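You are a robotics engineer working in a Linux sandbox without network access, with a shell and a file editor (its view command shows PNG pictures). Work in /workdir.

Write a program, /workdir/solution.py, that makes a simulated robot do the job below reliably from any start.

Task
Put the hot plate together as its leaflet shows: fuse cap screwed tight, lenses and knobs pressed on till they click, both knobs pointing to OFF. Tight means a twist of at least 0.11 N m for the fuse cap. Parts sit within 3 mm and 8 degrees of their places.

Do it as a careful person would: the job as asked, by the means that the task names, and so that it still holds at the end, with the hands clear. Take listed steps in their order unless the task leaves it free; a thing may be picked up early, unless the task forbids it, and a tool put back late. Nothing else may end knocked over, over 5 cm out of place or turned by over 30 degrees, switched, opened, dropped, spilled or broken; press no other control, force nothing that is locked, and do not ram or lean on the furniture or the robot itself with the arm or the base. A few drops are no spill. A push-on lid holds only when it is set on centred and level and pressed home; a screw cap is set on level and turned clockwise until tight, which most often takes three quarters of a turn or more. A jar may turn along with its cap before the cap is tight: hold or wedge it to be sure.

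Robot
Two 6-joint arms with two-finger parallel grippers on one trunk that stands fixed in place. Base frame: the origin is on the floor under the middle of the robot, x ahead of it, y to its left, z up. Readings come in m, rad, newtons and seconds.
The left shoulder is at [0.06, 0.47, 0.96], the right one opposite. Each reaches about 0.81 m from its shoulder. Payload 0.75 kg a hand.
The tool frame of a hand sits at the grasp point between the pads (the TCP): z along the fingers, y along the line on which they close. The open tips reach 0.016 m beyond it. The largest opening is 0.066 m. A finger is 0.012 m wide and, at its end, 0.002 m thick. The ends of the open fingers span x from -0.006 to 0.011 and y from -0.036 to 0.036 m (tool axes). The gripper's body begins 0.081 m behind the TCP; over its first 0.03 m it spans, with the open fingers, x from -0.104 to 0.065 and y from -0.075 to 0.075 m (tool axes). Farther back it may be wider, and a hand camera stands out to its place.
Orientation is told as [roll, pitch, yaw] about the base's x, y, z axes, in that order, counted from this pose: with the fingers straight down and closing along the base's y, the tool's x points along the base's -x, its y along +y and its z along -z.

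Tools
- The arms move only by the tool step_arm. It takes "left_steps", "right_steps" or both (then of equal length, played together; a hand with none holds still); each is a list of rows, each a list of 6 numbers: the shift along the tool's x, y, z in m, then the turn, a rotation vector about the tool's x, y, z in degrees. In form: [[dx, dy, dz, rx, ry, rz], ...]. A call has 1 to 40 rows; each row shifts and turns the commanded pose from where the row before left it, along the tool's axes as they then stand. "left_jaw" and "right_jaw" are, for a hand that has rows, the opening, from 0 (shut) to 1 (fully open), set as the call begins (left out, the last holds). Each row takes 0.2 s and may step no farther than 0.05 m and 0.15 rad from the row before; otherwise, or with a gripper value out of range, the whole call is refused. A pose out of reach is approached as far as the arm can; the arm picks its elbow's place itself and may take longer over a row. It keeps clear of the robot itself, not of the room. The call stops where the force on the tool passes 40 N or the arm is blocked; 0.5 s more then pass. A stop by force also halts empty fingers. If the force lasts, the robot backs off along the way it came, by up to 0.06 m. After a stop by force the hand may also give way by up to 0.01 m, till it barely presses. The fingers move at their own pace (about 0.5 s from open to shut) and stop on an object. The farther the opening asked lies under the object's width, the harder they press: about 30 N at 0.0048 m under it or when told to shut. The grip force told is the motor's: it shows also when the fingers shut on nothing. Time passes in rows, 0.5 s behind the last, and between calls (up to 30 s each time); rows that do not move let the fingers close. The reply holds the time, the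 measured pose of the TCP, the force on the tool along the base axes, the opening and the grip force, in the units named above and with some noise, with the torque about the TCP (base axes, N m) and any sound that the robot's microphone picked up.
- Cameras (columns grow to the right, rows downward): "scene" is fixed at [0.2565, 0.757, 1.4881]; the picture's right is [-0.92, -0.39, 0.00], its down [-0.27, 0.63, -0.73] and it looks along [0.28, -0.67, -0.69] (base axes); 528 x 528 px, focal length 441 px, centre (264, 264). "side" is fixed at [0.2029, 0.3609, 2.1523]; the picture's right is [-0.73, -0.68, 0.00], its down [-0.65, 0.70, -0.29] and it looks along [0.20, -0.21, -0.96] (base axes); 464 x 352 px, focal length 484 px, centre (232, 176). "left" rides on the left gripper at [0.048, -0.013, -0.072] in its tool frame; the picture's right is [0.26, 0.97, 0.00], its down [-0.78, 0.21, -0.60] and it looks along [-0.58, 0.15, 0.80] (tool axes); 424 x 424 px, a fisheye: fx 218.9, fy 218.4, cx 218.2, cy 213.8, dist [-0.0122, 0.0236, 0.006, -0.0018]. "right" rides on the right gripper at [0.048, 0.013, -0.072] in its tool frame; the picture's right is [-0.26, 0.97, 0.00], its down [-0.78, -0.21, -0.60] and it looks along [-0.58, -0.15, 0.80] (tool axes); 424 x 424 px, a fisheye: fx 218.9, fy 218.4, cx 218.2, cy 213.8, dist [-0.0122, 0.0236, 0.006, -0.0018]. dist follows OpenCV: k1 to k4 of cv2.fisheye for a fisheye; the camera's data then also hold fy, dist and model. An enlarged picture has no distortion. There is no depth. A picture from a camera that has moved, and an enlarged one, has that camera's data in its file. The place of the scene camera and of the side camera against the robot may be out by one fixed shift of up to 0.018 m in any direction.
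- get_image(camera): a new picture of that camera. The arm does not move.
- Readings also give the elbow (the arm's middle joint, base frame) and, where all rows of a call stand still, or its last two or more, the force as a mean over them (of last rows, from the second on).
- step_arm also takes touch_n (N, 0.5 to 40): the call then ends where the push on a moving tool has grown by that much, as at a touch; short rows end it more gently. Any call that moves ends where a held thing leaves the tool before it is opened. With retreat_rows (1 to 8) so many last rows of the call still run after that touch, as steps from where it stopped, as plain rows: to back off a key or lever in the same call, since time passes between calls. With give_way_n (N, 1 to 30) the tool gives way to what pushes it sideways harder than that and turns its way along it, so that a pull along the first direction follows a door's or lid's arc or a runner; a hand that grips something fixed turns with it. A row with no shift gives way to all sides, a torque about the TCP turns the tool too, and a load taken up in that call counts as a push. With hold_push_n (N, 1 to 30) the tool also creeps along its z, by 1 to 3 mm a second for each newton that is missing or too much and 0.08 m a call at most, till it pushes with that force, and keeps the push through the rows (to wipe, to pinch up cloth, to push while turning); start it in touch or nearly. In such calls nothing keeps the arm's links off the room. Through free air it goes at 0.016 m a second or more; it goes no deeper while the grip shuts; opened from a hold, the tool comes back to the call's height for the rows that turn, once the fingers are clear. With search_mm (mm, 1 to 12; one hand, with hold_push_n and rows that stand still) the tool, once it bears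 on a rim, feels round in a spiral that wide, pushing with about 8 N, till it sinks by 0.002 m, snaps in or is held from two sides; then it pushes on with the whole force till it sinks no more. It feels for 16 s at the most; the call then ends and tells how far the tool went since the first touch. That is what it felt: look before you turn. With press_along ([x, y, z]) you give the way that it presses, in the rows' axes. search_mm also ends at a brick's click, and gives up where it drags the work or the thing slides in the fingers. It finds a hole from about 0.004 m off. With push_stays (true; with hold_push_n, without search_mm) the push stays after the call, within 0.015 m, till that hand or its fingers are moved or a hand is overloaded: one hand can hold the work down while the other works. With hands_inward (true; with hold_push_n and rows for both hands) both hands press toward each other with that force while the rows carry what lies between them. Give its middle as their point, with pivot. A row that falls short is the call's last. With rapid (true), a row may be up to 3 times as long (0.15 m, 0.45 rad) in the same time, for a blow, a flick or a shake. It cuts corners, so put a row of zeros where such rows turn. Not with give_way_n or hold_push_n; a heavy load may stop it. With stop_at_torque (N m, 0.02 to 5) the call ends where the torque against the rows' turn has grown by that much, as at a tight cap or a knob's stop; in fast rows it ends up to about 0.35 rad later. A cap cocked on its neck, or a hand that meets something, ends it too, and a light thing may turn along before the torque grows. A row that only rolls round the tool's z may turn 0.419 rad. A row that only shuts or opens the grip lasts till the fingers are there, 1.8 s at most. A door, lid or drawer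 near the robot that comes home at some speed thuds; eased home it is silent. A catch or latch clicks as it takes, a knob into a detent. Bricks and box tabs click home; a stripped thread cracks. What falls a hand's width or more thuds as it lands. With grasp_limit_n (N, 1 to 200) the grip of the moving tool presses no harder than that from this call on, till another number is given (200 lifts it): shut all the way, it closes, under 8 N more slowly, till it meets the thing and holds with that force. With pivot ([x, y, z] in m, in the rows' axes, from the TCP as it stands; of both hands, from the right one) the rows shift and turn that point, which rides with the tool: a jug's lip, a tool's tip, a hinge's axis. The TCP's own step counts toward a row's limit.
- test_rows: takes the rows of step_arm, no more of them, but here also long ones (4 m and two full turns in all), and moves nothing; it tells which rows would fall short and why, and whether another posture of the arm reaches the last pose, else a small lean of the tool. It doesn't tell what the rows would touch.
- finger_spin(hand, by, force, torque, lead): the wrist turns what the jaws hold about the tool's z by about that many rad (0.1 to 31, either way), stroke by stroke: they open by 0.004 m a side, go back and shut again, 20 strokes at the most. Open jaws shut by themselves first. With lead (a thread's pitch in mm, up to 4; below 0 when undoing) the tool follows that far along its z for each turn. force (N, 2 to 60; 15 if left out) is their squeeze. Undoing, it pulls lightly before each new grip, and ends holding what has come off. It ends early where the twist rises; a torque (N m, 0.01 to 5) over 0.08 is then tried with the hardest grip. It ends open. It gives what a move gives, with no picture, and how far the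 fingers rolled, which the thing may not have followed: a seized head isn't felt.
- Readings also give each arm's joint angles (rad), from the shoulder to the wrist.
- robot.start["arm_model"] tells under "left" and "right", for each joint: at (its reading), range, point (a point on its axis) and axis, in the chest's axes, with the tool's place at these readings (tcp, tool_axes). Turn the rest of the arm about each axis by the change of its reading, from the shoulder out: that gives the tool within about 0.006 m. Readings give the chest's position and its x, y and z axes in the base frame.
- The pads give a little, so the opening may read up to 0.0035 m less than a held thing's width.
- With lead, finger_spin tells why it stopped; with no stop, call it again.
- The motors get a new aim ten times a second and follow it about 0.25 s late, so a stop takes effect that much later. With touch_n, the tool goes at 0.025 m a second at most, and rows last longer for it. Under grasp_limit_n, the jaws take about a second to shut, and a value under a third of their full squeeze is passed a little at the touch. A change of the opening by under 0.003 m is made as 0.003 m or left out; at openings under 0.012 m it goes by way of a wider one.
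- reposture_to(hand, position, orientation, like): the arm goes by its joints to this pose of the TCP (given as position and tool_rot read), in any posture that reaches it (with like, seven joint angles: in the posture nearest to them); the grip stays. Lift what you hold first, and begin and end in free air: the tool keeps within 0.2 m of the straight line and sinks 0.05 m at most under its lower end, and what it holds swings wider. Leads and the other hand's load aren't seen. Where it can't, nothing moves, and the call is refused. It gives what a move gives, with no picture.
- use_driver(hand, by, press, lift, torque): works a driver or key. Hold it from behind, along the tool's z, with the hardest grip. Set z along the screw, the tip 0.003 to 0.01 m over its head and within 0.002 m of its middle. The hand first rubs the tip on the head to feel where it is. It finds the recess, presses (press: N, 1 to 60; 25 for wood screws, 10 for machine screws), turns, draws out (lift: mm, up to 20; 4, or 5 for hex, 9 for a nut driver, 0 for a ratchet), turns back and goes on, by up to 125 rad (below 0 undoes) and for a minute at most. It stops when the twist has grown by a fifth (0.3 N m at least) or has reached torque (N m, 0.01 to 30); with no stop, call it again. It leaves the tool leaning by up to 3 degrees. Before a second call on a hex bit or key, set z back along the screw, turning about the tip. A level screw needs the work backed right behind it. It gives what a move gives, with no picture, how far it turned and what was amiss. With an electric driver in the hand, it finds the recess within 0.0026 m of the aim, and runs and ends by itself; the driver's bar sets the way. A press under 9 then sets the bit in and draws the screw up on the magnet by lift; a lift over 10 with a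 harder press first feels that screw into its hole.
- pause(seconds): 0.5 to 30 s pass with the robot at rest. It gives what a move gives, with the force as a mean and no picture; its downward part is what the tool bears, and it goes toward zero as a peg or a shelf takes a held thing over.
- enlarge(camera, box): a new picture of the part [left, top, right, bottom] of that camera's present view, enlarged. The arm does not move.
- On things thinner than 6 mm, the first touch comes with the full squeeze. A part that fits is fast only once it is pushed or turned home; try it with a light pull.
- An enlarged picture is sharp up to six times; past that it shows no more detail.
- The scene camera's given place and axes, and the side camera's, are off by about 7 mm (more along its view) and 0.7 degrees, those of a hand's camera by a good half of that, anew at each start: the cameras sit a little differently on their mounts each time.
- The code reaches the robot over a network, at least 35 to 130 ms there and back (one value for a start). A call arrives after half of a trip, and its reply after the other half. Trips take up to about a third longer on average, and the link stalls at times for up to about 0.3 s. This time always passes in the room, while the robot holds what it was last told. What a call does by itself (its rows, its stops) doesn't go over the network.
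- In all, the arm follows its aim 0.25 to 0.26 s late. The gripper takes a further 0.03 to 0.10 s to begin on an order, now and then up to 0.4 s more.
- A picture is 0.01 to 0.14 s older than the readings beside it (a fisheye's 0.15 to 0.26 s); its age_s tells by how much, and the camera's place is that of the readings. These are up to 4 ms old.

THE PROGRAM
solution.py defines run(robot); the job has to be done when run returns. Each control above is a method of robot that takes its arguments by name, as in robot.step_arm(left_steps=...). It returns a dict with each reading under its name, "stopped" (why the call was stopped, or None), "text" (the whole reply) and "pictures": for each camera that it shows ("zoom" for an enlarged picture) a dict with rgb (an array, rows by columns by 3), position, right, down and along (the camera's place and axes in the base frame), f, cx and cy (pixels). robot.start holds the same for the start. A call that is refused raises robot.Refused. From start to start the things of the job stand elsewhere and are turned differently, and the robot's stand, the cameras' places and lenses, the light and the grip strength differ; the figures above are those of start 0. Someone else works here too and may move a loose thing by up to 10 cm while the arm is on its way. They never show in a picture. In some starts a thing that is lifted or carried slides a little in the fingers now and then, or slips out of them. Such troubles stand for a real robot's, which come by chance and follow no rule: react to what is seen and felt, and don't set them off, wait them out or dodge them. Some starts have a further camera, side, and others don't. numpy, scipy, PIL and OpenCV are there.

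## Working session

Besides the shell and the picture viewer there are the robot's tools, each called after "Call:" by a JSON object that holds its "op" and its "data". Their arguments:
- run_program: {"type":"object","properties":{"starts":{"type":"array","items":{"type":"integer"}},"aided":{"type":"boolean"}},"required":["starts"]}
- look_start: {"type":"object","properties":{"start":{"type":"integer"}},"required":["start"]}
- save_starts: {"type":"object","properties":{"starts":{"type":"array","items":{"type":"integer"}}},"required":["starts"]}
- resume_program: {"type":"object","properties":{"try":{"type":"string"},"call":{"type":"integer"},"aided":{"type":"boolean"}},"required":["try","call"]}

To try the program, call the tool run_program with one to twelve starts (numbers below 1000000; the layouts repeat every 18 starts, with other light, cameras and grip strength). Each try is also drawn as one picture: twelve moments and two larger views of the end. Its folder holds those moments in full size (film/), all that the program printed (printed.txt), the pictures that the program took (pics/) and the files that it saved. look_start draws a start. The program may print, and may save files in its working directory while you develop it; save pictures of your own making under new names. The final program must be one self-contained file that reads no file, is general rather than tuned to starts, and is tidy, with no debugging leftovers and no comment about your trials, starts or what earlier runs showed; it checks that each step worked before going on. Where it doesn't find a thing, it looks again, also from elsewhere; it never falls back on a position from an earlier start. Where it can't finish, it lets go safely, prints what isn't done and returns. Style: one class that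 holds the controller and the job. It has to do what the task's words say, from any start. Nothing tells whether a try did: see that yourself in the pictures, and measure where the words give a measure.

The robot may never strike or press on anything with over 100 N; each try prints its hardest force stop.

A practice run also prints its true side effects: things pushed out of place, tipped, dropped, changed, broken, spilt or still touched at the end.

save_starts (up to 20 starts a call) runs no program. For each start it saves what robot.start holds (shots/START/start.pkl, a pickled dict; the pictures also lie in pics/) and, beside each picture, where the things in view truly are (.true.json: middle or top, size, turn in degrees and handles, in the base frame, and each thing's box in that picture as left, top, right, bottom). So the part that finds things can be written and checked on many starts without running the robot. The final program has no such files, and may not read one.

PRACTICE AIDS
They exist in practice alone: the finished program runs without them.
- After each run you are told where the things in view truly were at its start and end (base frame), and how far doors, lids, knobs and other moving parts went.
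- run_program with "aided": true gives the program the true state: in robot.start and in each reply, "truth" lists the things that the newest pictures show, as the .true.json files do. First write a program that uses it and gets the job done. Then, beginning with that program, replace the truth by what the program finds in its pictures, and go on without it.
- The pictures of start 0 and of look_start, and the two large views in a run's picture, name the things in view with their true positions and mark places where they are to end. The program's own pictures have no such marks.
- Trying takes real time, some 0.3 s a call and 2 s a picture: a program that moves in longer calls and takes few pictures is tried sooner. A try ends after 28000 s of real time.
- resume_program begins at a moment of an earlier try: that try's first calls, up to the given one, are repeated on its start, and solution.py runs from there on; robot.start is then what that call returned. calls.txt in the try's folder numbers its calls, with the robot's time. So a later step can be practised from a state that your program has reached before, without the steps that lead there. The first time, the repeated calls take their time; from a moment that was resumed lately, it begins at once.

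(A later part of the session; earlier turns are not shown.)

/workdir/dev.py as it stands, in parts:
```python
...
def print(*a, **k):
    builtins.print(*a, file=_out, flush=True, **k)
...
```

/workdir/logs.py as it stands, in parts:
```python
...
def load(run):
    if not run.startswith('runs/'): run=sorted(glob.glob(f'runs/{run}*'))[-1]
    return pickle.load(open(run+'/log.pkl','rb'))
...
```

```bash
cd /workdir && cat src/40_plan.py src/50_handle.py
```

```text
    # ---------------------------------------------------------------- planning

    def ground(self, without=None):
        """Height maps of what the fingers and what the gripper's body have to stay above."""
        levels = self.levels.copy()
        for part in self.parts:
            if part is not without and part.T is not None and all(part is not arm.held for arm in self.arms.values()):
                for block in part.shape.blocks:
                    paint(levels, carry(part.T, block))
        near, far = cells(np.array([BOARD_MIDDLE - BOARD_HALF, BOARD_MIDDLE + BOARD_HALF]) + [[0, -.02], [.02, .02]])
        cluttered = np.maximum(levels, 0)
        cluttered[:near[1], far[0]:far[1]] = levels[:near[1], far[0]:far[1]]
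        cluttered[:near[0]] = levels[:near[0]]
        return cv2.dilate(levels, np.ones((3, 3))), cv2.dilate(cluttered, np.ones((9, 9)))

    def awkwardness(self, hand, poses, opening, ground):
        """A cost for each tool pose in the plate's frame; infinite where the hand cannot be."""
        arm, costs = self.arms[hand], np.full(len(poses), np.inf)
        which = np.flatnonzero(poses[:, 2, 2] < -.45)
        if not len(which):
            return costs
        T = self.plate() @ poses[which]
        q, above = (arm_inverse(arm, raised(T, h)) - self.state[arm.offsets] for h in (0, 55 * MM))
        bend = np.minimum(q[:, 2], above[:, 2] + .1) - arm.crank
        fits = (bend > .45) & (q[:, 2] < 2.6) & (abs(q[:, 3]) < 1.7) & (np.minimum(q, above)[:, 4] > .22)
        fits &= np.all((q > arm.limits[:, 0] + .1) & (q < arm.limits[:, 1] - .1), 1)
        which, q, bend = which[fits], q[fits], bend[fits]
        T, tight = poses[which], 0.
        for points, levels, least, easy in zip(tool_points(opening), ground, (.8 * MM, 4 * MM), (2 * MM, 15 * MM)):
            points = points @ np.swapaxes(T[:, :3, :3], 1, 2) + T[:, None, :3, 3]
            room = np.min(points[..., 2] - levels[cells(points)], 1, initial=1.)
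            tight = tight + np.where(room < least, np.inf, np.maximum(1 - room / easy, 0))
        costs[which] = (tight + 3 * np.arccos(np.clip(-T[:, 2, 2], -1, 1)) ** 2 + 8 * np.maximum(.85 - bend, 0) ** 2
                        + .3 * q[:, 3] ** 2 + .1 * q[:, 5] ** 2 + 2 * np.maximum(.6 - q[:, 4], 0) ** 2)
        return costs

    def grasp_costs(self, shape, T, ground, spare):
        """Costs by hand, grip, tilt and heading of holding a part at T, the fingers spare off it."""
        poses = (T @ shape.grasps).reshape(-1, 4, 4)
        opening = shape.width + 2 * spare
        costs = np.array([self.awkwardness(hand, poses, opening, ground) for hand in HANDS])
        if not np.isfinite(costs).any():
            return costs.reshape(2, *shape.grasps.shape[:3])
        wider = np.array([self.awkwardness(hand, poses, opening + 8 * MM, ground) for hand in HANDS])
        return (costs + np.isinf(wider)).reshape(2, *shape.grasps.shape[:3])

    def resting_places(self, part, ground):
        """Poses in which a part can be set down to be taken anew."""
        shape, yaws = part.shape, np.arange(0, 360, 30) * DEG
        if shape.kind == 'element':
            return [pose([*STANDS[shape.size], BOARD], yaw * Z) for yaw in yaws]
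        if shape.kind == 'bowl':
            return []
        window = np.ones((int(2 * (shape.radius + shape.height / 2 + 4 * MM) / MAP_CELL),) * 2)
        uneven = cv2.dilate(ground[0], window) - cv2.erode(ground[0], window)
        spots = [np.array([x, y, 0.]) for x in (-.18, -.14, -.1, -.05) for y in np.arange(-.38, .39, .02)]
        spots = [spot + ground[0][cells(spot)] * Z for spot in spots
                 if uneven[cells(spot)] == 0 and abs(ground[0][cells(spot)] - BOARD) < MM]
        chosen = []
        for spot in sorted(spots, key=lambda spot: np.linalg.norm(spot - part.T[:3, 3])):
            if all(np.linalg.norm(spot - other) > .075 for other in chosen):
                chosen.append(spot)
        places = [pose(spot, yaw * Z) for spot in chosen for yaw in yaws[:12 if shape.keyed else 1]]
        if part.T[2, 2] < .5:
            lying = pose(shape.radius * Z, np.pi / 2 * Y) @ pose(-shape.middle)
            places += [pose(spot, yaw * Z) @ lying for spot in chosen for yaw in yaws]
        return places

    def next_hop(self, part, seat):
        """The first move on the easiest way to bring a part to its seat, or None."""
        shape, ground = part.shape, self.ground(part)

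        def merged(costs):
            return (costs if shape.keyed else costs.min(-1, keepdims=True)).ravel()

        source = self.grasp_costs(shape, part.T, ground, 3 * MM)
        target = self.grasp_costs(shape, seat, ground, 3 * MM)
        ways = [(merged(source) + 2 * merged(target), seat, target)]
        if ways[0][0].min() > 7:
            places = self.resting_places(part, ground)
            stops = [self.grasp_costs(shape, T, ground, 3 * MM) for T in places]
            table = np.array([merged(costs) for costs in stops]).reshape(len(stops), ways[0][0].size)
            onward = np.min(table + 2 * merged(target), 1) + 4
            by_two = np.min(table + np.min(table + onward[:, None], 0, initial=np.inf), 1) + 4
            ways += [(merged(source) + row + rest, T, costs)
                     for row, rest, T, costs in zip(table, np.minimum(onward, by_two), places, stops)]
        costs, goal, there = min(ways, key=lambda way: way[0].min())
        if np.isinf(costs.min()):
            return None
        hand, grip, tilt, heading = np.unravel_index(costs.argmin(), (*source.shape[:3], costs.size // source[..., 0].size))
        taking, putting = (heading if shape.keyed else c[hand, grip, tilt].argmin() for c in (source, there))
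        return Record(part=part, hand=list(HANDS)[hand], cost=costs.min(), final=goal is seat,
                      grasp=shape.grasps[grip, tilt, taking],
                      goal=goal @ shape.grasps[grip, tilt, putting] @ inverse(shape.grasps[grip, tilt, taking]))

    # ---------------------------------------------------------------- handling

    def fit_part(self, view, shape, T, prior):
        fit = fit_outline(view, view.rgb, lambda T: part_edges(shape, T, view), T, prior, signed=False,
                          coarse=True, least=10, finest=3. if view.dist is None else 2.)
        fit.share = fit.agree / max(fit.seen, 20)
        if shape.kind == 'knob':
            angle = pointer_angle(view, fit.T)
            fit.T = fit.T @ pose(turn=(angle or 0) * Z)
        return fit

    def examine(self, hand, part, shifts, turns, anchor=True):
        """Measures a part anew, starting from where it is thought to be. Tells whether it is there."""
        shape = part.shape
        large = shape.radius > 30 * MM
        if anchor or large:
            view = self.look(hand)
        T = self.place_of(part)
        if not large:
            view = self.picture(hand, carry(T, shape.middle), np.hypot(shape.radius, shape.height / 2) + 3 * np.max(shifts) * MM)
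        holding = self.arms[hand].held is part
        frame = self.tool(hand) @ pose(TIP - 3 * MM * Z) if holding else pose(T[:3, 3])
        fit = self.fit_part(view, shape, T, spread_of(T, frame, shifts, turns))
        if fit.share < .35:
            return False
        if holding:
            part.in_hand = inverse(self.tool(hand)) @ fit.T
        else:
            part.T = inverse(self.plate()) @ fit.T
        return True

    def free_opening(self, hand, part, T):
        """How far the fingers can open round a part with the tool at T, in the plate's frame."""
        ground = self.ground(part)
        for spare in np.array([7, 5, 3.5]) * MM:
            if np.isfinite(self.awkwardness(hand, T[None], part.shape.width + 2 * spare + 2 * MM, ground)[0]):
                break
        return part.shape.width + 2 * spare

    def take(self, hop):
        hand, part, shape = hop.hand, hop.part, hop.part.shape

        def grasp():
            return self.plate() @ part.T @ hop.grasp

        opening = self.free_opening(hand, part, part.T @ hop.grasp)
        self.travel(hand, raised(grasp(), 45 * MM), opening=opening, rest=1)
        if not self.examine(hand, part, (3, 3, 1), (1.5, 1.5, 4)):
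            raise Setback('the part is not where it was')
        clear = carry(self.place_of(part), shape.hull)[:, 2].max() + 7 * MM - carry(grasp(), TIP)[2]
        self.go(hand, raised(grasp(), clear), rest=1)
        if not self.examine(hand, part, (1.5, 1.5, 1), (1, 1, 1.5), anchor=False):
            raise Setback('the part is not where it was')
        self.settle(hand, raised(grasp(), clear), 1.5 * MM, height=.3)
        self.go(hand, raised(grasp(), 2.5 * MM), stride=5 * MM)
        self.settle(hand, grasp(), 1 * MM, tries=5)
        part.in_hand = inverse(self.tool(hand)) @ self.place_of(part)
        part.in_hand[1, 3] = inverse(hop.grasp)[1, 3]
        self.set_opening(hand, 0)
        if abs(self.opening(hand) - shape.width) > 3 * MM:
            raise Setback('the fingers missed the part')
        self.arms[hand].held = part
        self.go(hand, raised(self.tool(hand), 30 * MM), stride=8 * MM, rest=1)

    def push(self, hand, force, point, rest=None):
        """Makes a point of the tool push straight down where it is at the joint readings rest."""
        arm = self.arms[hand]
        rest = arm.q if rest is None else rest
        give = -force * sensitivity(lambda q: arm_forward(arm, q) @ pose(point), rest)[2] / STIFFNESS
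        return self.play(hand, [rest + give + np.clip(2 * give, -PLAY / 2, PLAY / 2)], rest=2)

    def lower(self, hand, goal, grip, entry):
        """Lowers what is at grip in the tool's frame toward goal till something bears it.

        It is steered till it is in past the height entry. Tells its height over goal.
        """
        def here():
            return self.tool(hand) @ grip

        height, owed = here()[2, 3] - goal[2, 3], 0.
        while owed < (7 * MM if height > 3 * MM else 1.5 * MM) and height > -3 * MM:
            inside = height < entry - 5 * MM
            step = max(3 * MM, inside * (height - 3 * MM) / 3)
            target = raised(goal, height - step)
            target[:2, 3] += (.7 if inside else .3) * (here() - goal)[:2, 3]
            self.go(hand, target @ inverse(grip), least=FINE)
            sunk = height - (here()[2, 3] - goal[2, 3])
            height, owed = height - sunk, 0. if sunk > .6 * step else owed + step - sunk
        return height

    def bring(self, hand, goal, entry):
        """Carries the held part to just over the place where it enters its seat."""
        part = self.arms[hand].held

        def over(height):
            return raised(self.plate() @ goal, entry + height) @ inverse(part.in_hand)

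        self.travel(hand, over(18 * MM), rest=1)
        if not self.examine(hand, part, (1.5, .5, 1.5), (3, 4, 5)):
            raise Setback('the part has slipped')
        self.go(hand, over(8 * MM), stride=6 * MM)
        self.settle(hand, over(6 * MM), 1.5 * MM, part.in_hand[:3, 3], height=.3)
        if not self.examine(hand, part, (.7, .3, .7), (1, 1, 1)):
            raise Setback('the part has slipped')
        self.settle(hand, over(3 * MM), .8 * MM, part.in_hand[:3, 3], height=.3)
        self.tare(hand)

    def let_go(self, hand):
        arm = self.arms[hand]
        part = arm.held
        self.push(hand, 1.5, TIP)
        part.T = inverse(self.plate()) @ self.place_of(part)
        here = self.tool(hand)
        self.set_opening(hand, self.free_opening(hand, part, inverse(self.plate()) @ here))
        arm.held = None
        for height in (4, 12, 35):
            self.go(hand, raised(here, height * MM), stride=8 * MM)

    def snapped(self):
        return [sound for sound in ['pop', *self.sounds] if sound in ('snap', 'pop')][-1] == 'snap'

    def press(self, hand, point):
        """Pushes down harder and harder till it snaps, something slides or the arm can do no more."""
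        rest, start = self.arms[hand].q, carry(self.tool(hand), point)
        for force in np.arange(7, 40, 3):
            slid = np.linalg.norm(carry(self.tool(hand), point) - start) > 3 * MM
            if self.snapped() or slid or self.reading[hand + '_contact_force'][2] > 33:
                break
            if not self.push(hand, force, point, rest):
                break
        return self.snapped()

    def press_home(self, hand, part, seat):
        """Presses on a part's top with shut fingers."""
        top = carry(seat, part.shape.height * Z)
        outward = carry(self.plate(), top) - self.arms[hand].shoulder
        tilts = np.arange(0, 45, 2.5) * DEG
        poses = np.array([leaning(top, np.arctan2(outward[1], outward[0]) - self.state[3], tilt) for tilt in tilts])
        best = self.awkwardness(hand, poses @ pose(-TIP), 0, self.ground(part)).argmin()
        grip, top = pose(TIP + 4 * MM * X * min(1, tilts[best] / .1)), self.plate() @ poses[best]
        self.travel(hand, raised(top, 12 * MM) @ inverse(grip), opening=0, rest=1)
        self.look(hand)
        self.settle(hand, raised(top, 5 * MM) @ inverse(grip), 1 * MM, height=.3)
        self.tare(hand)
        self.lower(hand, top, grip, 0.)
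        self.press(hand, grip[:3, 3])
        self.push(hand, 1.5, grip[:3, 3])
        self.go(hand, raised(self.tool(hand), 25 * MM), stride=8 * MM)

    def best_stroke(self, part):
        """The hand, and its poses in the plate's frame, for turning a part clockwise where it stands."""
        costs = self.grasp_costs(part.shape, part.T, self.ground(part), 4 * MM)
        worst = np.maximum.accumulate([np.roll(costs, k, -1) for k in range(13)])
        lengths = np.arange(13).reshape(-1, 1, 1, 1, 1)
        worst = np.where(lengths < 3, np.inf, worst + 20 / (lengths + 1))
        length, hand, grip, tilt, first = np.unravel_index(worst.argmin(), worst.shape)
        if np.isinf(worst.min()):
            raise Setback('no hand can turn it')
        return list(HANDS)[hand], part.T @ part.shape.grasps[grip, tilt, first - np.arange(length + 1)]
```

```bash
cd /workdir && cat dev.py exp_common.py e8.py e10.py e11.py logs.py show.py
```

```text
# ---- dev hooks
import pickle, time
np.set_printoptions(precision=3, suppress=True, linewidth=200)
LOG = []
def _wrap():
    om = Job.match_plate
    def match_plate(self, view):
        m = om(self, view); view.match = (m.agree, m.seen, np.round(m.step[:3] / MM, 1).tolist(), np.round(m.step[3:] / DEG, 2).tolist()); return m
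    Job.match_plate = match_plate
    omv = globals()['make_view']
    def mv(p):
        v = omv(p); v.raw = p; return v
    globals()['make_view'] = mv
    op = Job.picture
    def picture(self, hand, *a, **k):
        v = op(self, hand, *a, **k)
        e = dict(view=v, hand=hand, opening=self.opening(hand), tag=getattr(self, 'tag', ''), clock=self.reading['clock'],
                 q={h: a.q.copy() for h, a in self.arms.items()}, state=self.state.copy(), cov=self.cov.astype(np.float32), mounted=list(self.mounted), truth=self.reading.get('truth'))
        v.index = len(LOG); LOG.append(e)
        return v
    Job.picture = picture
    ol = Job.look
    def look(self, hand, *a, **k):
        v = ol(self, hand, *a, **k); LOG[-1].update(after=self.state.copy(), tools={h: self.tool(h) for h in HANDS}, plate=self.plate())
        if getattr(self, 'verbose', 0): print('look', v.index, hand, v.anchored, v.match)
        return v
    Job.look = look
_wrap()
def save_log(job):
    out = []
    for e in LOG:
        e = dict(e); v = e.pop('view'); e['raw'] = dict(v.raw); e['raw']['rgb'] = cv2.imencode('.png', v.raw['rgb'])[1]; e['T'] = v.T; e['match'] = getattr(v, 'match', None)
        e['hidden'] = np.packbits(v.hidden > 0); out.append(e)
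    pickle.dump(dict(log=out, calls=CALLS, start=dict(job.robot.start), state=job.state, cov=job.cov), open('log.pkl', 'wb'))
import builtins, traceback
_out = open('out.txt', 'w')
def print(*a, **k):
    builtins.print(*a, file=_out, flush=True, **k)
def run(robot):
    j = Job(robot)
    try: body(j)
    except Exception:
        print(traceback.format_exc()); builtins.print('CRASH', traceback.format_exc()[-300:])
    finally: save_log(j)
TRUTH = {}
def _truth():
    ot = Job.take_reading
    def take_reading(self, reply):
        ot(self, reply); note_truth(reply)
    Job.take_reading = take_reading
_truth()
def note_truth(reply):
    t = reply.get('truth')
    if t:
        t = t['things'] if isinstance(t, dict) else t
        for n in {x['name'] for x in t}:
            new = [x for x in t if x['name'] == n]
            if len(new) >= len(TRUTH.get(n, [])): TRUTH[n] = new
def truth(j, name, k=0, fresh=False):
    """(foot position in the filter's frame, yaw, tilt)"""
    if fresh: note_truth(j.robot.get_image(camera='scene'))
    if not TRUTH: note_truth(j.robot.start)
    P = TRUTH['hot plate'][0]; x = sorted(TRUTH[name], key=lambda x: -x['centre'][1])[k]
    o = np.array([P['centre'][0], P['centre'][1], .812])
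    return carry(j.plate(), np.array([x['centre'][0], x['centre'][1], x['foot_top_z'][0]]) - o), (x['yaw'] + 90) * DEG + j.state[3], x['tilt'], x
def bearing(j, h, p): d = np.asarray(p) - j.arms[h].shoulder; return np.arctan2(d[1], d[0])
def survey(j, hands=tuple(HANDS), full=True):
    note_truth(j.robot.start)
    for h in hands:
        s = HANDS[h]
        j.travel(h, leaning([.40, .14 * s, 1.05], -25 * DEG * s, 15 * DEG), rest=1); j.tag = 'first'
        if h == hands[0]: print('plate', j.find_plate(j.picture(h)), j.state[:4])
        else: j.look(h)
        j.tag = 'survey'; P = j.plate()
        for x, y, z, hd, tl in ((-.2, .1, .13, 5, 15), (-.2, .3, .16, 0, 15), (-.06, .3, .16, -20, 25), (-.1, .16, .12, -80, 20)):
            j.travel(h, P @ leaning([x, y * s, z], hd * DEG * s, tl * DEG), rest=1); j.look(h)
        j.travel(h, P @ leaning([-.09, .05 * s, .045], -45 * s * DEG, 25 * DEG), rest=1, opening=.033); j.look(h); j.tag = 'tips'
        a = j.arms[h]; b = j.state[a.seat].copy(); print(h, 'fingers', j.match_fingers(h), b * 1e3, j.state[a.seat] * 1e3)
    j.tag = ''
NAMES = {'large chrome bowl': 'large bowl', 'small chrome bowl': 'small bowl', 'large heating element': 'large element', 'small heating element': 'small element', 'cartridge fuse': 'fuse', 'fuse cap': 'fuse cap', 'red lamp lens': 'red lens', 'green lamp lens': 'green lens', 'control knob': 'knob'}
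def true_parts(j):
    P = TRUTH['hot plate'][0]['centre']; o = np.array([P[0] - .0012, P[1], .812]); parts = []
    for n, xs in TRUTH.items():
        if n in NAMES:
            for x in xs:
                s = j.shapes[NAMES[n]]; R = pose(turn=(x['yaw'] + 90) * DEG * Z) @ pose(turn=(x['tilt'] if x['tilt'] > 60 else 0) * DEG * X)
                c = (s.hull.max(0) + s.hull.min(0)) / 2 if s.kind != 'element' else np.array([.0167, 0, .018])
                parts.append(Record(name=NAMES[n], shape=s, T=pose(np.array(x['centre']) - o) @ R @ pose(-c), done=False, true=x))
    return parts
def say_truth(j, name):
    note_truth(j.robot.get_image(camera='scene'))
    P = TRUTH['hot plate'][0]['centre']; o = np.array([P[0] - .0012, P[1], .812])
    for n, xs in TRUTH.items():
        if NAMES.get(n) == name:
            for x in [x for x in xs if x['foot_top_z'][1] > .8] or xs: print('   TRUE', name, ((np.array(x['centre']) - o) * 1e3).round(1), 'foot', round((x['foot_top_z'][0] - .812) * 1e3, 1), 'top', round((x['foot_top_z'][1] - .812) * 1e3, 1), 'yaw', x['yaw'] + 90, 'tilt', x['tilt'], {k: v for k, v in x.items() if k not in ('name', 'centre', 'size', 'yaw', 'tilt', 'foot_top_z', 'box')})
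def mm(g): return np.r_[g[:3] / MM, g[3:] / DEG].round(1)
def _fits():
    of = Job.fit_part
    def fit_part(self, view, shape, T, prior, *a, **k):
        f = of(self, view, shape, T, prior, *a, **k)
        if hasattr(view, 'index'):
            e = LOG[view.index]; name = [n for n, s in self.shapes.items() if s is shape][0]
            e['marks'] = [(project(view, part_edges(shape, T, view)[0]), (0, 90, 255)), (project(view, part_edges(shape, f.T, view)[0]), (0, 255, 0))]
            e.setdefault('fits', []).append(dict(name=name, start=T, prior=prior, T=f.T, tool=self.tool(view.hand), plate=self.plate(), held=self.arms[view.hand].held is not None))
            if getattr(self, 'verbose', 0): print('  fit', view.index, name, f.agree, f.seen, mm(gap(f.T, T)))
        return f
    Job.fit_part = fit_part
_fits()
CALLS = []
def _calls():
    ot = Job.take_reading
    def take_reading(self, reply):
        ot(self, reply)
        CALLS.append(dict(tag=getattr(self, 'tag', ''), reply={k: v for k, v in reply.items() if k not in ('pictures', 'truth')}, **{h: (a.aim.copy(), a.q.copy()) for h, a in self.arms.items()}))
    Job.take_reading = take_reading
_calls()
SEATS=[(s+' bowl',pose([x,y,-.022]),.022) for s,(x,y,r) in WELLS.items()]+[(s+' element',pose([x,y,-.016]),.016) for s,(x,y,r) in WELLS.items()]+[('fuse',pose([ROW,FUSE_HOLDER,-.028]),.036),('fuse cap',pose([ROW,FUSE_HOLDER,.004]),.016)]+[(n,pose([ROW,y,0]),.010) for n,y in LAMPS]+[('knob',pose([ROW,y,0]),.012) for y in SHAFTS]
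def trace(j):
    op=Job.play
    def play(self,hand,aims,*a,**k):
        r=op(self,hand,aims,*a,**k); arm=self.arms[hand]; R=self.reading
        if getattr(self,'watch',None) is not None:
            g=gap(self.place_of(arm.held) if arm.held else self.tool(hand), self.plate()@self.watch)
            print('    ',mm(g),'w',round(self.opening(hand)*1e3,1),'F',R[hand+'_contact_force'],'M',R[hand+'_torque'],R['stopped'] or '',R.get('heard',''))
        return r
    Job.play=play
SEATS=[(s+' bowl',pose([x,y,-.022]),.022) for s,(x,y,r) in WELLS.items()]+[(s+' element',pose([x,y,-.016]),.016) for s,(x,y,r) in WELLS.items()]+[('fuse',pose([ROW,FUSE_HOLDER,-.028]),.036),('fuse cap',pose([ROW,FUSE_HOLDER,.001]),.02)]+[(n,pose([ROW,y,0]),.010) for n,y in LAMPS]+[('knob',pose([ROW,y,0]),.012) for y in SHAFTS]
def trace(j):
    op=Job.play
    def play(self,hand,aims,*a,**k):
        r=op(self,hand,aims,*a,**k); arm=self.arms[hand]; R=self.reading
        if getattr(self,'watch',None) is not None:
            g=gap(self.place_of(arm.held) if arm.held else self.tool(hand), self.plate()@self.watch)
            print('    ',mm(g),'w',round(self.opening(hand)*1e3,1),'F',R[hand+'_contact_force'],'M',R[hand+'_torque'],R['stopped'] or '',{k:v for k,v in R.items() if 'sound' in k or 'heard' in k or 'micro' in k} or '',self.sounds or ''); self.sounds=[]
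        return r
    Job.play=play
def body(j):
    survey(j); j.parts=true_parts(j); j.verbose=1; trace(j)
    for n,seat,entry in SEATS:
        p=min([p for p in j.parts if p.name==n and not p.done],key=lambda p:(p.T[1,3]*-np.sign(seat[1,3])))
        print('=====',n,j.reading['clock']); j.tag=n; j.watch=None
        hop=j.next_hop(p,seat)
        if hop is None: continue
        h=hop.hand; print(h,hop.cost,hop.final,'tilt',np.arccos(-hop.grasp[2,2])/DEG)
        try:
            j.take(hop); print('taken w',j.opening(h),j.reading[h+'_finger_force'],'in hand',mm(gap(p.in_hand,inverse(hop.grasp))))
            j.bring(h,hop.goal,entry); print('in hand',mm(gap(p.in_hand,inverse(hop.grasp)))); j.watch=hop.goal
            left=j.lower(h,j.plate()@hop.goal,entry); print('left',left*1e3); say_truth(j,n)
            if p.shape.kind in('lens','knob'):
                for f in (6,10,14,18,22,26):
                    print('push',f); j.push(h,f,p.in_hand[:3,3])
                    if 'click' in j.reading['text'].lower(): print(j.reading['text']); break
            j.watch=None; j.let_go(h); p.done=True; j.mounted.append(n); j.examine(h,p,(2,2,2),(2,2,3)); print('seen',mm(gap(p.T,hop.goal))); say_truth(j,n)
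        except Setback as e:
            print('SETBACK',e); j.watch=None
            if j.arms[h].held: break
            j.set_opening(h,.045); j.go(h,raised(j.tool(h),.05))
    for h in HANDS: j.park(h)

def screw(j,p):
    p.T=pose([ROW,FUSE_HOLDER,.004]); h,poses=j.best_stroke(p); print('stroke',h,len(poses),np.arccos(-poses[0][2,2])/DEG); op=p.shape.width+.014; total=0
    j.travel(h,raised(j.plate()@poses[0],.03),opening=op,rest=1); j.look(h); j.go(h,raised(j.plate()@poses[0],.003),stride=.006)
    lim=[10,10,10,10,15,20,200,200]
    for s in range(8):
        j.settle(h,j.plate()@poses[0],.001); j.tare(h); j.set_opening(h,0,grasp_limit_n=lim[s]); print('stroke',s,j.opening(h),j.reading[h+'_finger_force']); tight=0
        for T in poses[1:]:
            j.go(h,raised(j.plate()@T,-.001)); R=j.reading; total+=10; M=np.array(R[h+'_torque']); z=j.tool(h)[:3,2]
            print('   ',total,mm(gap(j.tool(h),j.plate()@T)),'F',R[h+'_contact_force'],'Mz',round(M@z,3),'lag',round((j.arms[h].aim-j.arms[h].q)[5]*1e3,1),R.get('heard',''),R['stopped'] or '')
            tight+=abs(M@z)>.12
            if tight>2: break
        j.set_opening(h,op); say_truth(j,'fuse cap')
        j.go(h,j.plate()@poses[0],stride=.002)
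    j.go(h,raised(j.tool(h),.04),grasp_limit_n=200)
def body(j):
    survey(j); j.parts=true_parts(j); j.verbose=1; trace(j)
    for n,seat,entry in [SEATS[k] for k in (4,5,7,9,10)]:
        p=min([p for p in j.parts if p.name==n and not p.done],key=lambda p:(p.T[1,3]*-np.sign(seat[1,3])))
        print('=====',n,j.reading['clock']); j.tag=n; j.watch=None
        hop=j.next_hop(p,seat)
        if hop is None: continue
        h=hop.hand; print(h,hop.cost,hop.final,'tilt',np.arccos(-hop.grasp[2,2])/DEG)
        try:
            j.take(hop); print('taken w',j.opening(h),j.reading[h+'_finger_force'],'in hand',mm(gap(p.in_hand,inverse(hop.grasp))))
            j.bring(h,hop.goal,entry); print('in hand',mm(gap(p.in_hand,inverse(hop.grasp)))); j.watch=hop.goal
            left=j.lower(h,j.plate()@hop.goal,p.in_hand,entry); print('left',left*1e3); say_truth(j,n)
            j.watch=None; j.let_go(h)
            if p.shape.kind in('lens','knob'):
                say_truth(j,n); j.watch=pose(carry(seat,(p.shape.height+.016)*Z),(inverse(j.plate())@j.tool(h))[:3,:3]); print('pressed',j.press_home(h,p,seat)); j.watch=None
            if p.shape.kind=='cap': screw(j,p)
            p.done=True; j.mounted.append(n); j.examine(h,p,(2,2,2),(2,2,3)); print('seen',mm(gap(p.T,hop.goal))); say_truth(j,n)
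        except Setback as e:
            print('SETBACK',e); j.watch=None
            if j.arms[h].held: break
            j.set_opening(h,.045); j.go(h,raised(j.tool(h),.05))
    for h in HANDS: j.park(h)

def body(j):
    survey(j); j.parts=true_parts(j); j.verbose=1; trace(j)
    op=Job.push
    def push(self,h,f,*a):
        r=op(self,h,f,*a)
        if f in (13,22,31): say_truth(j,j.tag)
        return r
    Job.push=push
    for k in (6,7,8,9,10):
        n,seat,entry=SEATS[k]
        if k==10: seat=seat@pose(turn=30*DEG*Z)
        p=min([p for p in j.parts if p.name==n and not p.done],key=lambda p:(p.T[1,3]*-np.sign(seat[1,3])))
        print('=====',n,j.reading['clock']); j.tag=n; j.watch=None
        hop=j.next_hop(p,seat)
        if hop is None: continue
        h=hop.hand; print(h,hop.cost,hop.final,'tilt',np.arccos(-hop.grasp[2,2])/DEG); j.sounds=[]
        try:
            j.take(hop); j.bring(h,hop.goal,entry); print('in hand',mm(gap(p.in_hand,inverse(hop.grasp)))); j.watch=hop.goal
            left=j.lower(h,j.plate()@hop.goal,p.in_hand,entry); print('left',left*1e3); say_truth(j,n)
            j.watch=None; j.let_go(h); say_truth(j,n)
            if not j.snapped():
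                j.watch=pose(carry(seat,(p.shape.height+.016)*Z),np.diag([-1.,1,-1])); j.press_home(h,p,seat); print('pressed',j.snapped()); j.watch=None
            p.done=True; j.mounted.append(n); j.set_opening(h,.05); j.examine(h,p,(2,2,2),(2,2,3)); print('seen',mm(gap(p.T,seat))); say_truth(j,n)
            if n=='knob':
                p.T=seat; h,poses=j.best_stroke(p); poses=poses[len(poses)//2-1:]; T=j.plate()@poses[0]; c=pose(carry(j.plate(),seat[:3,3]))
                j.travel(h,raised(T,.02),opening=.042); j.settle(h,T); j.tare(h); j.set_opening(h,0)
                for a in ((-5,-10,-15,-20,-25,-30) if k==10 else (3,6,9,12,6,0)):
                    j.go(h,c@pose(turn=a*DEG*Z)@inverse(c)@T); R=j.reading; print('turn',a,np.array(R[h+'_torque'])@j.tool(h)[:3,2],R.get('heard',''))
                    if a in (12,-15): say_truth(j,n)
                j.set_opening(h,.042); j.go(h,raised(j.tool(h),.04),rest=1); say_truth(j,n); j.examine(h,p,(2,2,2),(2,2,3)); print('seen',mm(gap(p.T,SEATS[k][1])))
        except Setback as e:
            print('SETBACK',e); j.watch=None
            if j.arms[h].held: break
            j.set_opening(h,.045); j.go(h,raised(j.tool(h),.05))
    for h in HANDS: j.park(h)
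import pickle, glob, sys
from lib import *
from PIL import Image
np.set_printoptions(precision=3, suppress=True, linewidth=200)
def load(run):
    if not run.startswith('runs/'): run=sorted(glob.glob(f'runs/{run}*'))[-1]
    return pickle.load(open(run+'/log.pkl','rb'))
def view_of(e):
    raw=dict(e['raw']); raw['rgb']=cv2.imdecode(raw['rgb'],1); v=make_view(raw); v.raw=raw; v.read=v.T; v.T=e['T']; v.hand=e['hand']
    n=raw['rgb'].shape[0]; v.hidden=np.unpackbits(e['hidden'])[:n*n].reshape(n,n).astype(np.float32); return v
def tile(ims,cols,out='tmp/a.png',size=None):
    if size: ims=[cv2.resize(i,(size,int(size*i.shape[0]/i.shape[1])),interpolation=cv2.INTER_AREA if size<i.shape[1] else cv2.INTER_CUBIC) for i in ims]
    h=max(i.shape[0] for i in ims); w=max(i.shape[1] for i in ims); M=np.zeros((h*((len(ims)+cols-1)//cols),w*cols,3),np.uint8)
    for k,i in enumerate(ims): M[k//cols*h:k//cols*h+i.shape[0],k%cols*w:k%cols*w+i.shape[1]]=np.clip(i,0,255)
    Image.fromarray(M).save(out)
def label(im,t):
    im=np.ascontiguousarray(np.clip(im,0,255).astype(np.uint8)); cv2.putText(im,str(t),(3,14),0,.45,(0,0,0),3); cv2.putText(im,str(t),(3,14),0,.45,(255,255,0),1); return im
def fake_job(d,e=None):
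    j=Job(Record(start=d['start']))
    if e is None: j.state,j.cov=d['state'].copy(),d['cov'].copy()
    else:
        j.state,j.cov=e['state'].copy(),e['cov'].astype(float); j.mounted=list(e['mounted']); j.reading=dict(j.reading); j.reading[e['hand']+'_grip_width']=e['opening']
        for h in HANDS: j.arms[h].q=e['q'][h]
    return j
# show.py run cols size filter...   (filter: substring of tag, or index ranges a-b)
from logs import *
d=load(sys.argv[1]); cols,size=int(sys.argv[2]),int(sys.argv[3]); F=sys.argv[4:]
def want(k,e):
    for f in F:
        if f=='zooms' and 'dist' not in e['raw']: return True
        if f[0].isdigit():
            a=f.split('-')
            if int(a[0])<=k<=int(a[-1]): return True
        elif f in e['tag']: return True
ims=[]
for k,e in enumerate(d['log']):
    if want(k,e):
        im=view_of(e).raw['rgb'].copy()
        for pts,col in e.get('marks',[]):
            for u in pts:
                if np.all(abs(u)<2000): cv2.circle(im,tuple(np.round(u*16).astype(int)),14,col,-1,cv2.LINE_AA,shift=4)
        ims.append(label(cv2.resize(im,(size,size),interpolation=cv2.INTER_AREA if size<424 else cv2.INTER_CUBIC),f"{k} {e['hand'][0]} {e['tag']}"))
tile(ims,cols)
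```

View /workdir/start0/pics/000_scene.png

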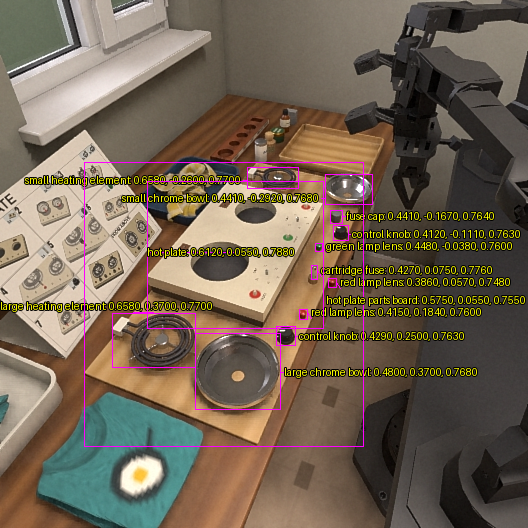

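```bash
cd /workdir && ls runs shots shots/0 shots/0/pics; cat t3.py; python3 - <<'E'
import json,glob
for s in range(18):
    f=sorted(glob.glob(f'shots/{s}/pics/*.true.json'))
    T={}
    for g in f:
        t=json.load(open(g)); t=t['things'] if isinstance(t,dict) else t
        for n in {x['name'] for x in t}:
            new=[x for x in t if x['name']==n]
            if len(new)>=len(T.get(n,[])): T[n]=new
    P=T['hot plate'][0]['centre']
    print(s,P[:2],end=' ')
    for n,xs in sorted(T.items()):
        if any(k in n for k in('lens','knob','fuse','element','bowl')) and 'stand' not in n:
            for x in xs: print(f"{n.split()[0][:3]}{n.split()[-1][:3]}({(x['centre'][0]-P[0])*1e3:.0f},{(x['centre'][1]-P[1])*1e3:.0f},{(x['foot_top_z'][0]-.812)*1e3:.0f}{','+str(x['tilt']) if x['tilt']>3 else ''})",end=' ')
    print()
print(sorted(T))
E
```

```text
runs:
002_start0
003_start0
004_start0
005_start6
006_start1
006_start14
007_start1
008_start14
009_start9
010_start2
010_start9
011_start9
012_start9
013_start9
014_start9
015_start9
016_start9
017_start9
018_start2
018_start9

shots:
0
1
10
11
12
13
14
15
16
17
2
3
4
5
6
7
8
9

shots/0:
pics
start.pkl

shots/0/pics:
000_left.json
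000_left.png
000_left.true.json
000_right.json
000_right.png
000_right.true.json
000_scene.json
000_scene.png
000_scene.true.json
000_side.json
000_side.png
000_side.true.json
from logs import *
import json,time
NAMES={'large chrome bowl':'large bowl','small chrome bowl':'small bowl','large heating element':'large element','small heating element':'small element','cartridge fuse':'fuse','fuse cap':'fuse cap','red lamp lens':'red lens','green lamp lens':'green lens','control knob':'knob'}
def layout(i):
    t={}
    for f in glob.glob(f'shots/{i}/pics/*.true.json'):
        for x in json.load(open(f))['things']: t[(x['name'],tuple(x['centre']))]=x
    j=Job(Record(start=pickle.load(open(f'shots/{i}/start.pkl','rb')))); P=[x for x in t.values() if x['name']=='hot plate'][0]['centre']; j.state[:3]=P[0]-.0012,P[1],.812; j.located=True
    for x in t.values():
        if x['name'] in NAMES:
            n=NAMES[x['name']]; s=j.shapes[n]; R=pose(turn=(x['yaw']+90)*DEG*Z)@pose(turn=(x['tilt'] if x['tilt']>60 else 0)*DEG*X)
            c=(s.hull.max(0)+s.hull.min(0))/2 if s.kind!='element' else np.array([.0167,0,.018])
            j.parts.append(Record(name=n,shape=s,T=pose(np.array(x['centre'])-j.state[:3])@R@pose(-c),done=False))
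    return j
SEATS=[(s+' bowl',pose([x,y,-.022])) for s,(x,y,r) in WELLS.items()]+[(s+' element',pose([x,y,-.016])) for s,(x,y,r) in WELLS.items()]+[('fuse',pose([ROW,FUSE_HOLDER,-.028])),('fuse cap',pose([ROW,FUSE_HOLDER,.001]))]+[(n,pose([ROW,y,0])) for n,y in LAMPS]+[('knob',pose([ROW,y,0])) for y in SHAFTS]
if __name__=='__main__':
  for i in map(int,sys.argv[1:]):
    j=layout(i); t0=time.time(); out=[]
    for n,seat in SEATS:
        C=[p for p in j.parts if p.name==n and not p.done]
        if not C: out.append(n+' ?'); continue
        p=min(C,key=lambda p:(p.T[1,3]*-np.sign(seat[1,3]))); s=n+':'
        for k in range(4):
            h=j.next_hop(p,seat)
            if h is None: s+=' NONE'; break
            a,b=p.T@h.grasp,h.goal@h.grasp; q=j.joints_for(h.hand,j.plate()@b)
            s+=f" {h.hand[0]}{np.arccos(-a[2,2]-0)/DEG:.0f}>{np.arccos(min(1,-b[2,2]))/DEG:.0f}(c{h.cost:.1f} b{q[2]-.197:.2f})"; p.T=h.goal
            if h.final: break
        p.T=seat; p.done=True; out.append(s)
    print(i,round(time.time()-t0),'s',' | '.join(out))
0 [0.612, 0.055] carfus(-185,20,-60) conkno(-183,195,-60) conkno(-200,-166,-60) fuscap(-171,-222,-60) grelen(-164,-93,-60) larbow(-132,315,-60) larele(46,315,-58) redlen(-197,129,-60) redlen(-226,2,-72) smabow(-171,-347,-60) smaele(46,-315,-58) 
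1 [0.512, 0.005] carfus(-185,20,-60) conkno(-228,200,-74,28) conkno(-181,-232,-60) fuscap(-199,85,-60) grelen(-227,-95,-72) larbow(-132,315,-60) larele(46,315,-58) redlen(-173,-93,-60) redlen(-168,-9,-60) smabow(-158,-356,-60) smaele(39,-307,-58) 
2 [0.612, -0.045] carfus(-185,20,-60) conkno(-183,195,-60) conkno(-10,-407,-60) fuscap(-192,144,-60) grelen(-227,16,-72) larbow(-132,315,-60) larele(46,315,-58) redlen(-195,64,-60) redlen(-174,-97,-60) smabow(-132,-315,-60) smaele(46,-315,-58) 
3 [0.562, 0.005] carfus(-185,20,-60) conkno(-210,202,-60) conkno(-210,-196,-60) fuscap(-186,-92,-60) grelen(-105,-234,-60) larbow(-132,315,-60) larele(46,315,-58) redlen(-210,52,-60) redlen(-234,-5,-72) smabow(-148,-342,-60) smaele(67,-338,-58) 
4 [0.512, 0.055] carfus(-185,20,-60) conkno(-183,195,-60) conkno(-174,-123,-60) fuscap(-186,-40,-60) grelen(-66,-413,-60) larbow(-132,315,-60) larele(94,316,-92,19) redlen(-214,86,-60) redlen(-195,120,-60) smabow(-175,-332,-60) smaele(46,-315,-58) 
5 [0.512, 0.005] carfus(-185,20,-60) conkno(-202,202,-60) conkno(-208,-123,-60) fuscap(-185,-50,-60) grelen(-24,-392,-60) larbow(-132,315,-60) larele(46,315,-58) redlen(-216,-7,-60) redlen(-165,85,-60) smabow(-151,-322,-60) smaele(46,-315,-58) 
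6 [0.612, 0.055] carfus(-185,20,-60) conkno(-183,195,-60) conkno(-183,-195,-60) fuscap(-192,-72,-60) grelen(-14,-229,-60) larbow(-132,315,-60) larele(46,315,-58) redlen(-215,-142,-60) redlen(-211,-20,-60) smabow(-132,-315,-60) smaele(46,-315,-58) 
7 [0.512, 0.005] carfus(-185,20,-60) conkno(-183,195,-60) conkno(-201,-155,-60) fuscap(-211,-17,-60) grelen(-205,-102,-60) larbow(-132,315,-60) larele(46,315,-58) redlen(-196,111,-60) redlen(-215,-223,-60) smabow(-132,-315,-60) smaele(41,-315,-58) 
8 [0.512, -0.045] carfus(-185,20,-60) conkno(-192,184,-60) conkno(-215,-195,-60) fuscap(-186,-79,-60) grelen(-167,-142,-60) larbow(-132,315,-60) larele(46,315,-58) redlen(-175,-31,-60) redlen(-179,91,-60) smabow(-132,-315,-60) smaele(46,-315,-58) 
9 [0.512, 0.055] carfus(-185,20,-60) conkno(-208,100,-60) conkno(-205,-181,-60) fuscap(-169,-36,-60) grelen(-185,-125,-60) larbow(-132,315,-60) larele(46,315,-58) redlen(-212,44,-60) redlen(-161,95,-60) smabow(-133,-337,-60) smaele(46,-315,-58) 
10 [0.512, 0.005] carfus(-185,20,-60) conkno(-228,195,-72,31) conkno(-203,-211,-60) fuscap(-197,-59,-60) grelen(-198,-111,-60) larbow(-132,315,-60) larele(46,315,-58) redlen(-213,75,-60) redlen(-174,207,-60) smabow(-132,-315,-60) smaele(46,-315,-58) 
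11 [0.512, 0.005] carfus(-185,20,-60) conkno(-205,131,-60) conkno(-226,-199,-74,32) fuscap(-214,-66,-60) grelen(-172,-54,-60) larbow(-132,315,-60) larele(46,315,-58) redlen(-214,17,-60) redlen(-160,-11,-60) smabow(-154,-332,-60) smaele(83,-328,-77,20) 
12 [0.562, -0.045] carfus(-185,20,-60) conkno(-183,195,-60) conkno(-207,-231,-60) fuscap(-32,-230,-60) grelen(-211,54,-60) larbow(-132,315,-60) larele(46,315,-58) redlen(-226,-85,-72) redlen(-176,138,-60) smabow(-111,-368,-60) smaele(46,-315,-58) 
13 [0.512, 0.005] carfus(-185,20,-60) conkno(-183,195,-60) conkno(-210,-54,-60) fuscap(37,-231,-60) grelen(-121,-227,-60) larbow(-132,315,-60) larele(46,315,-58) redlen(-171,119,-60) redlen(-163,-134,-60) smabow(-132,-315,-60) smaele(46,-315,-58) 
14 [0.562, 0.005] carfus(-185,20,-60) conkno(-171,195,-60) conkno(-199,-219,-60) fuscap(-166,-156,-60) grelen(-234,-330,-72) larbow(-132,315,-60) larele(46,315,-58) redlen(-173,-11,-60) redlen(-238,-122,-72,180) smabow(-137,-335,-60) smaele(58,-300,-58) 
15 [0.562, -0.045] carfus(-185,20,-60) conkno(-183,195,-60) conkno(-183,-195,-60) fuscap(-194,-25,-60) grelen(-227,-106,-72) larbow(-132,315,-60) larele(46,315,-58) redlen(-194,-142,-60) redlen(-206,111,-60) smabow(-153,-316,-60) smaele(46,-325,-58) 
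16 [0.512, 0.005] carfus(-185,20,-60) conkno(-213,193,-60) conkno(-213,-193,-60) fuscap(-185,-50,-60) grelen(-236,12,-72) larbow(-152,312,-60) larele(46,315,-58) redlen(-211,59,-60) redlen(-175,48,-60) smabow(-160,-307,-60) smaele(46,-315,-58) 
17 [0.512, -0.045] carfus(-185,20,-60) conkno(-183,195,-60) conkno(-201,-200,-60) fuscap(-210,-144,-60) grelen(-215,-5,-60) larbow(-132,315,-60) larele(46,315,-58) redlen(-226,31,-73,87) redlen(-212,64,-60) smabow(-132,-315,-60) smaele(38,-330,-58) 
['bamboo tray', 'cartridge fuse', 'control knob', 'fuse cap', 'green lamp lens', 'hot plate', 'hot plate parts board', 'large chrome bowl', 'large heating element', 'red lamp lens', 'scouring salt tub', 'small chrome bowl', 'small heating element']
```

```bash
cd /workdir && python3 show.py 018_start2 4 400 first survey tips
```

```text
(no output)
```

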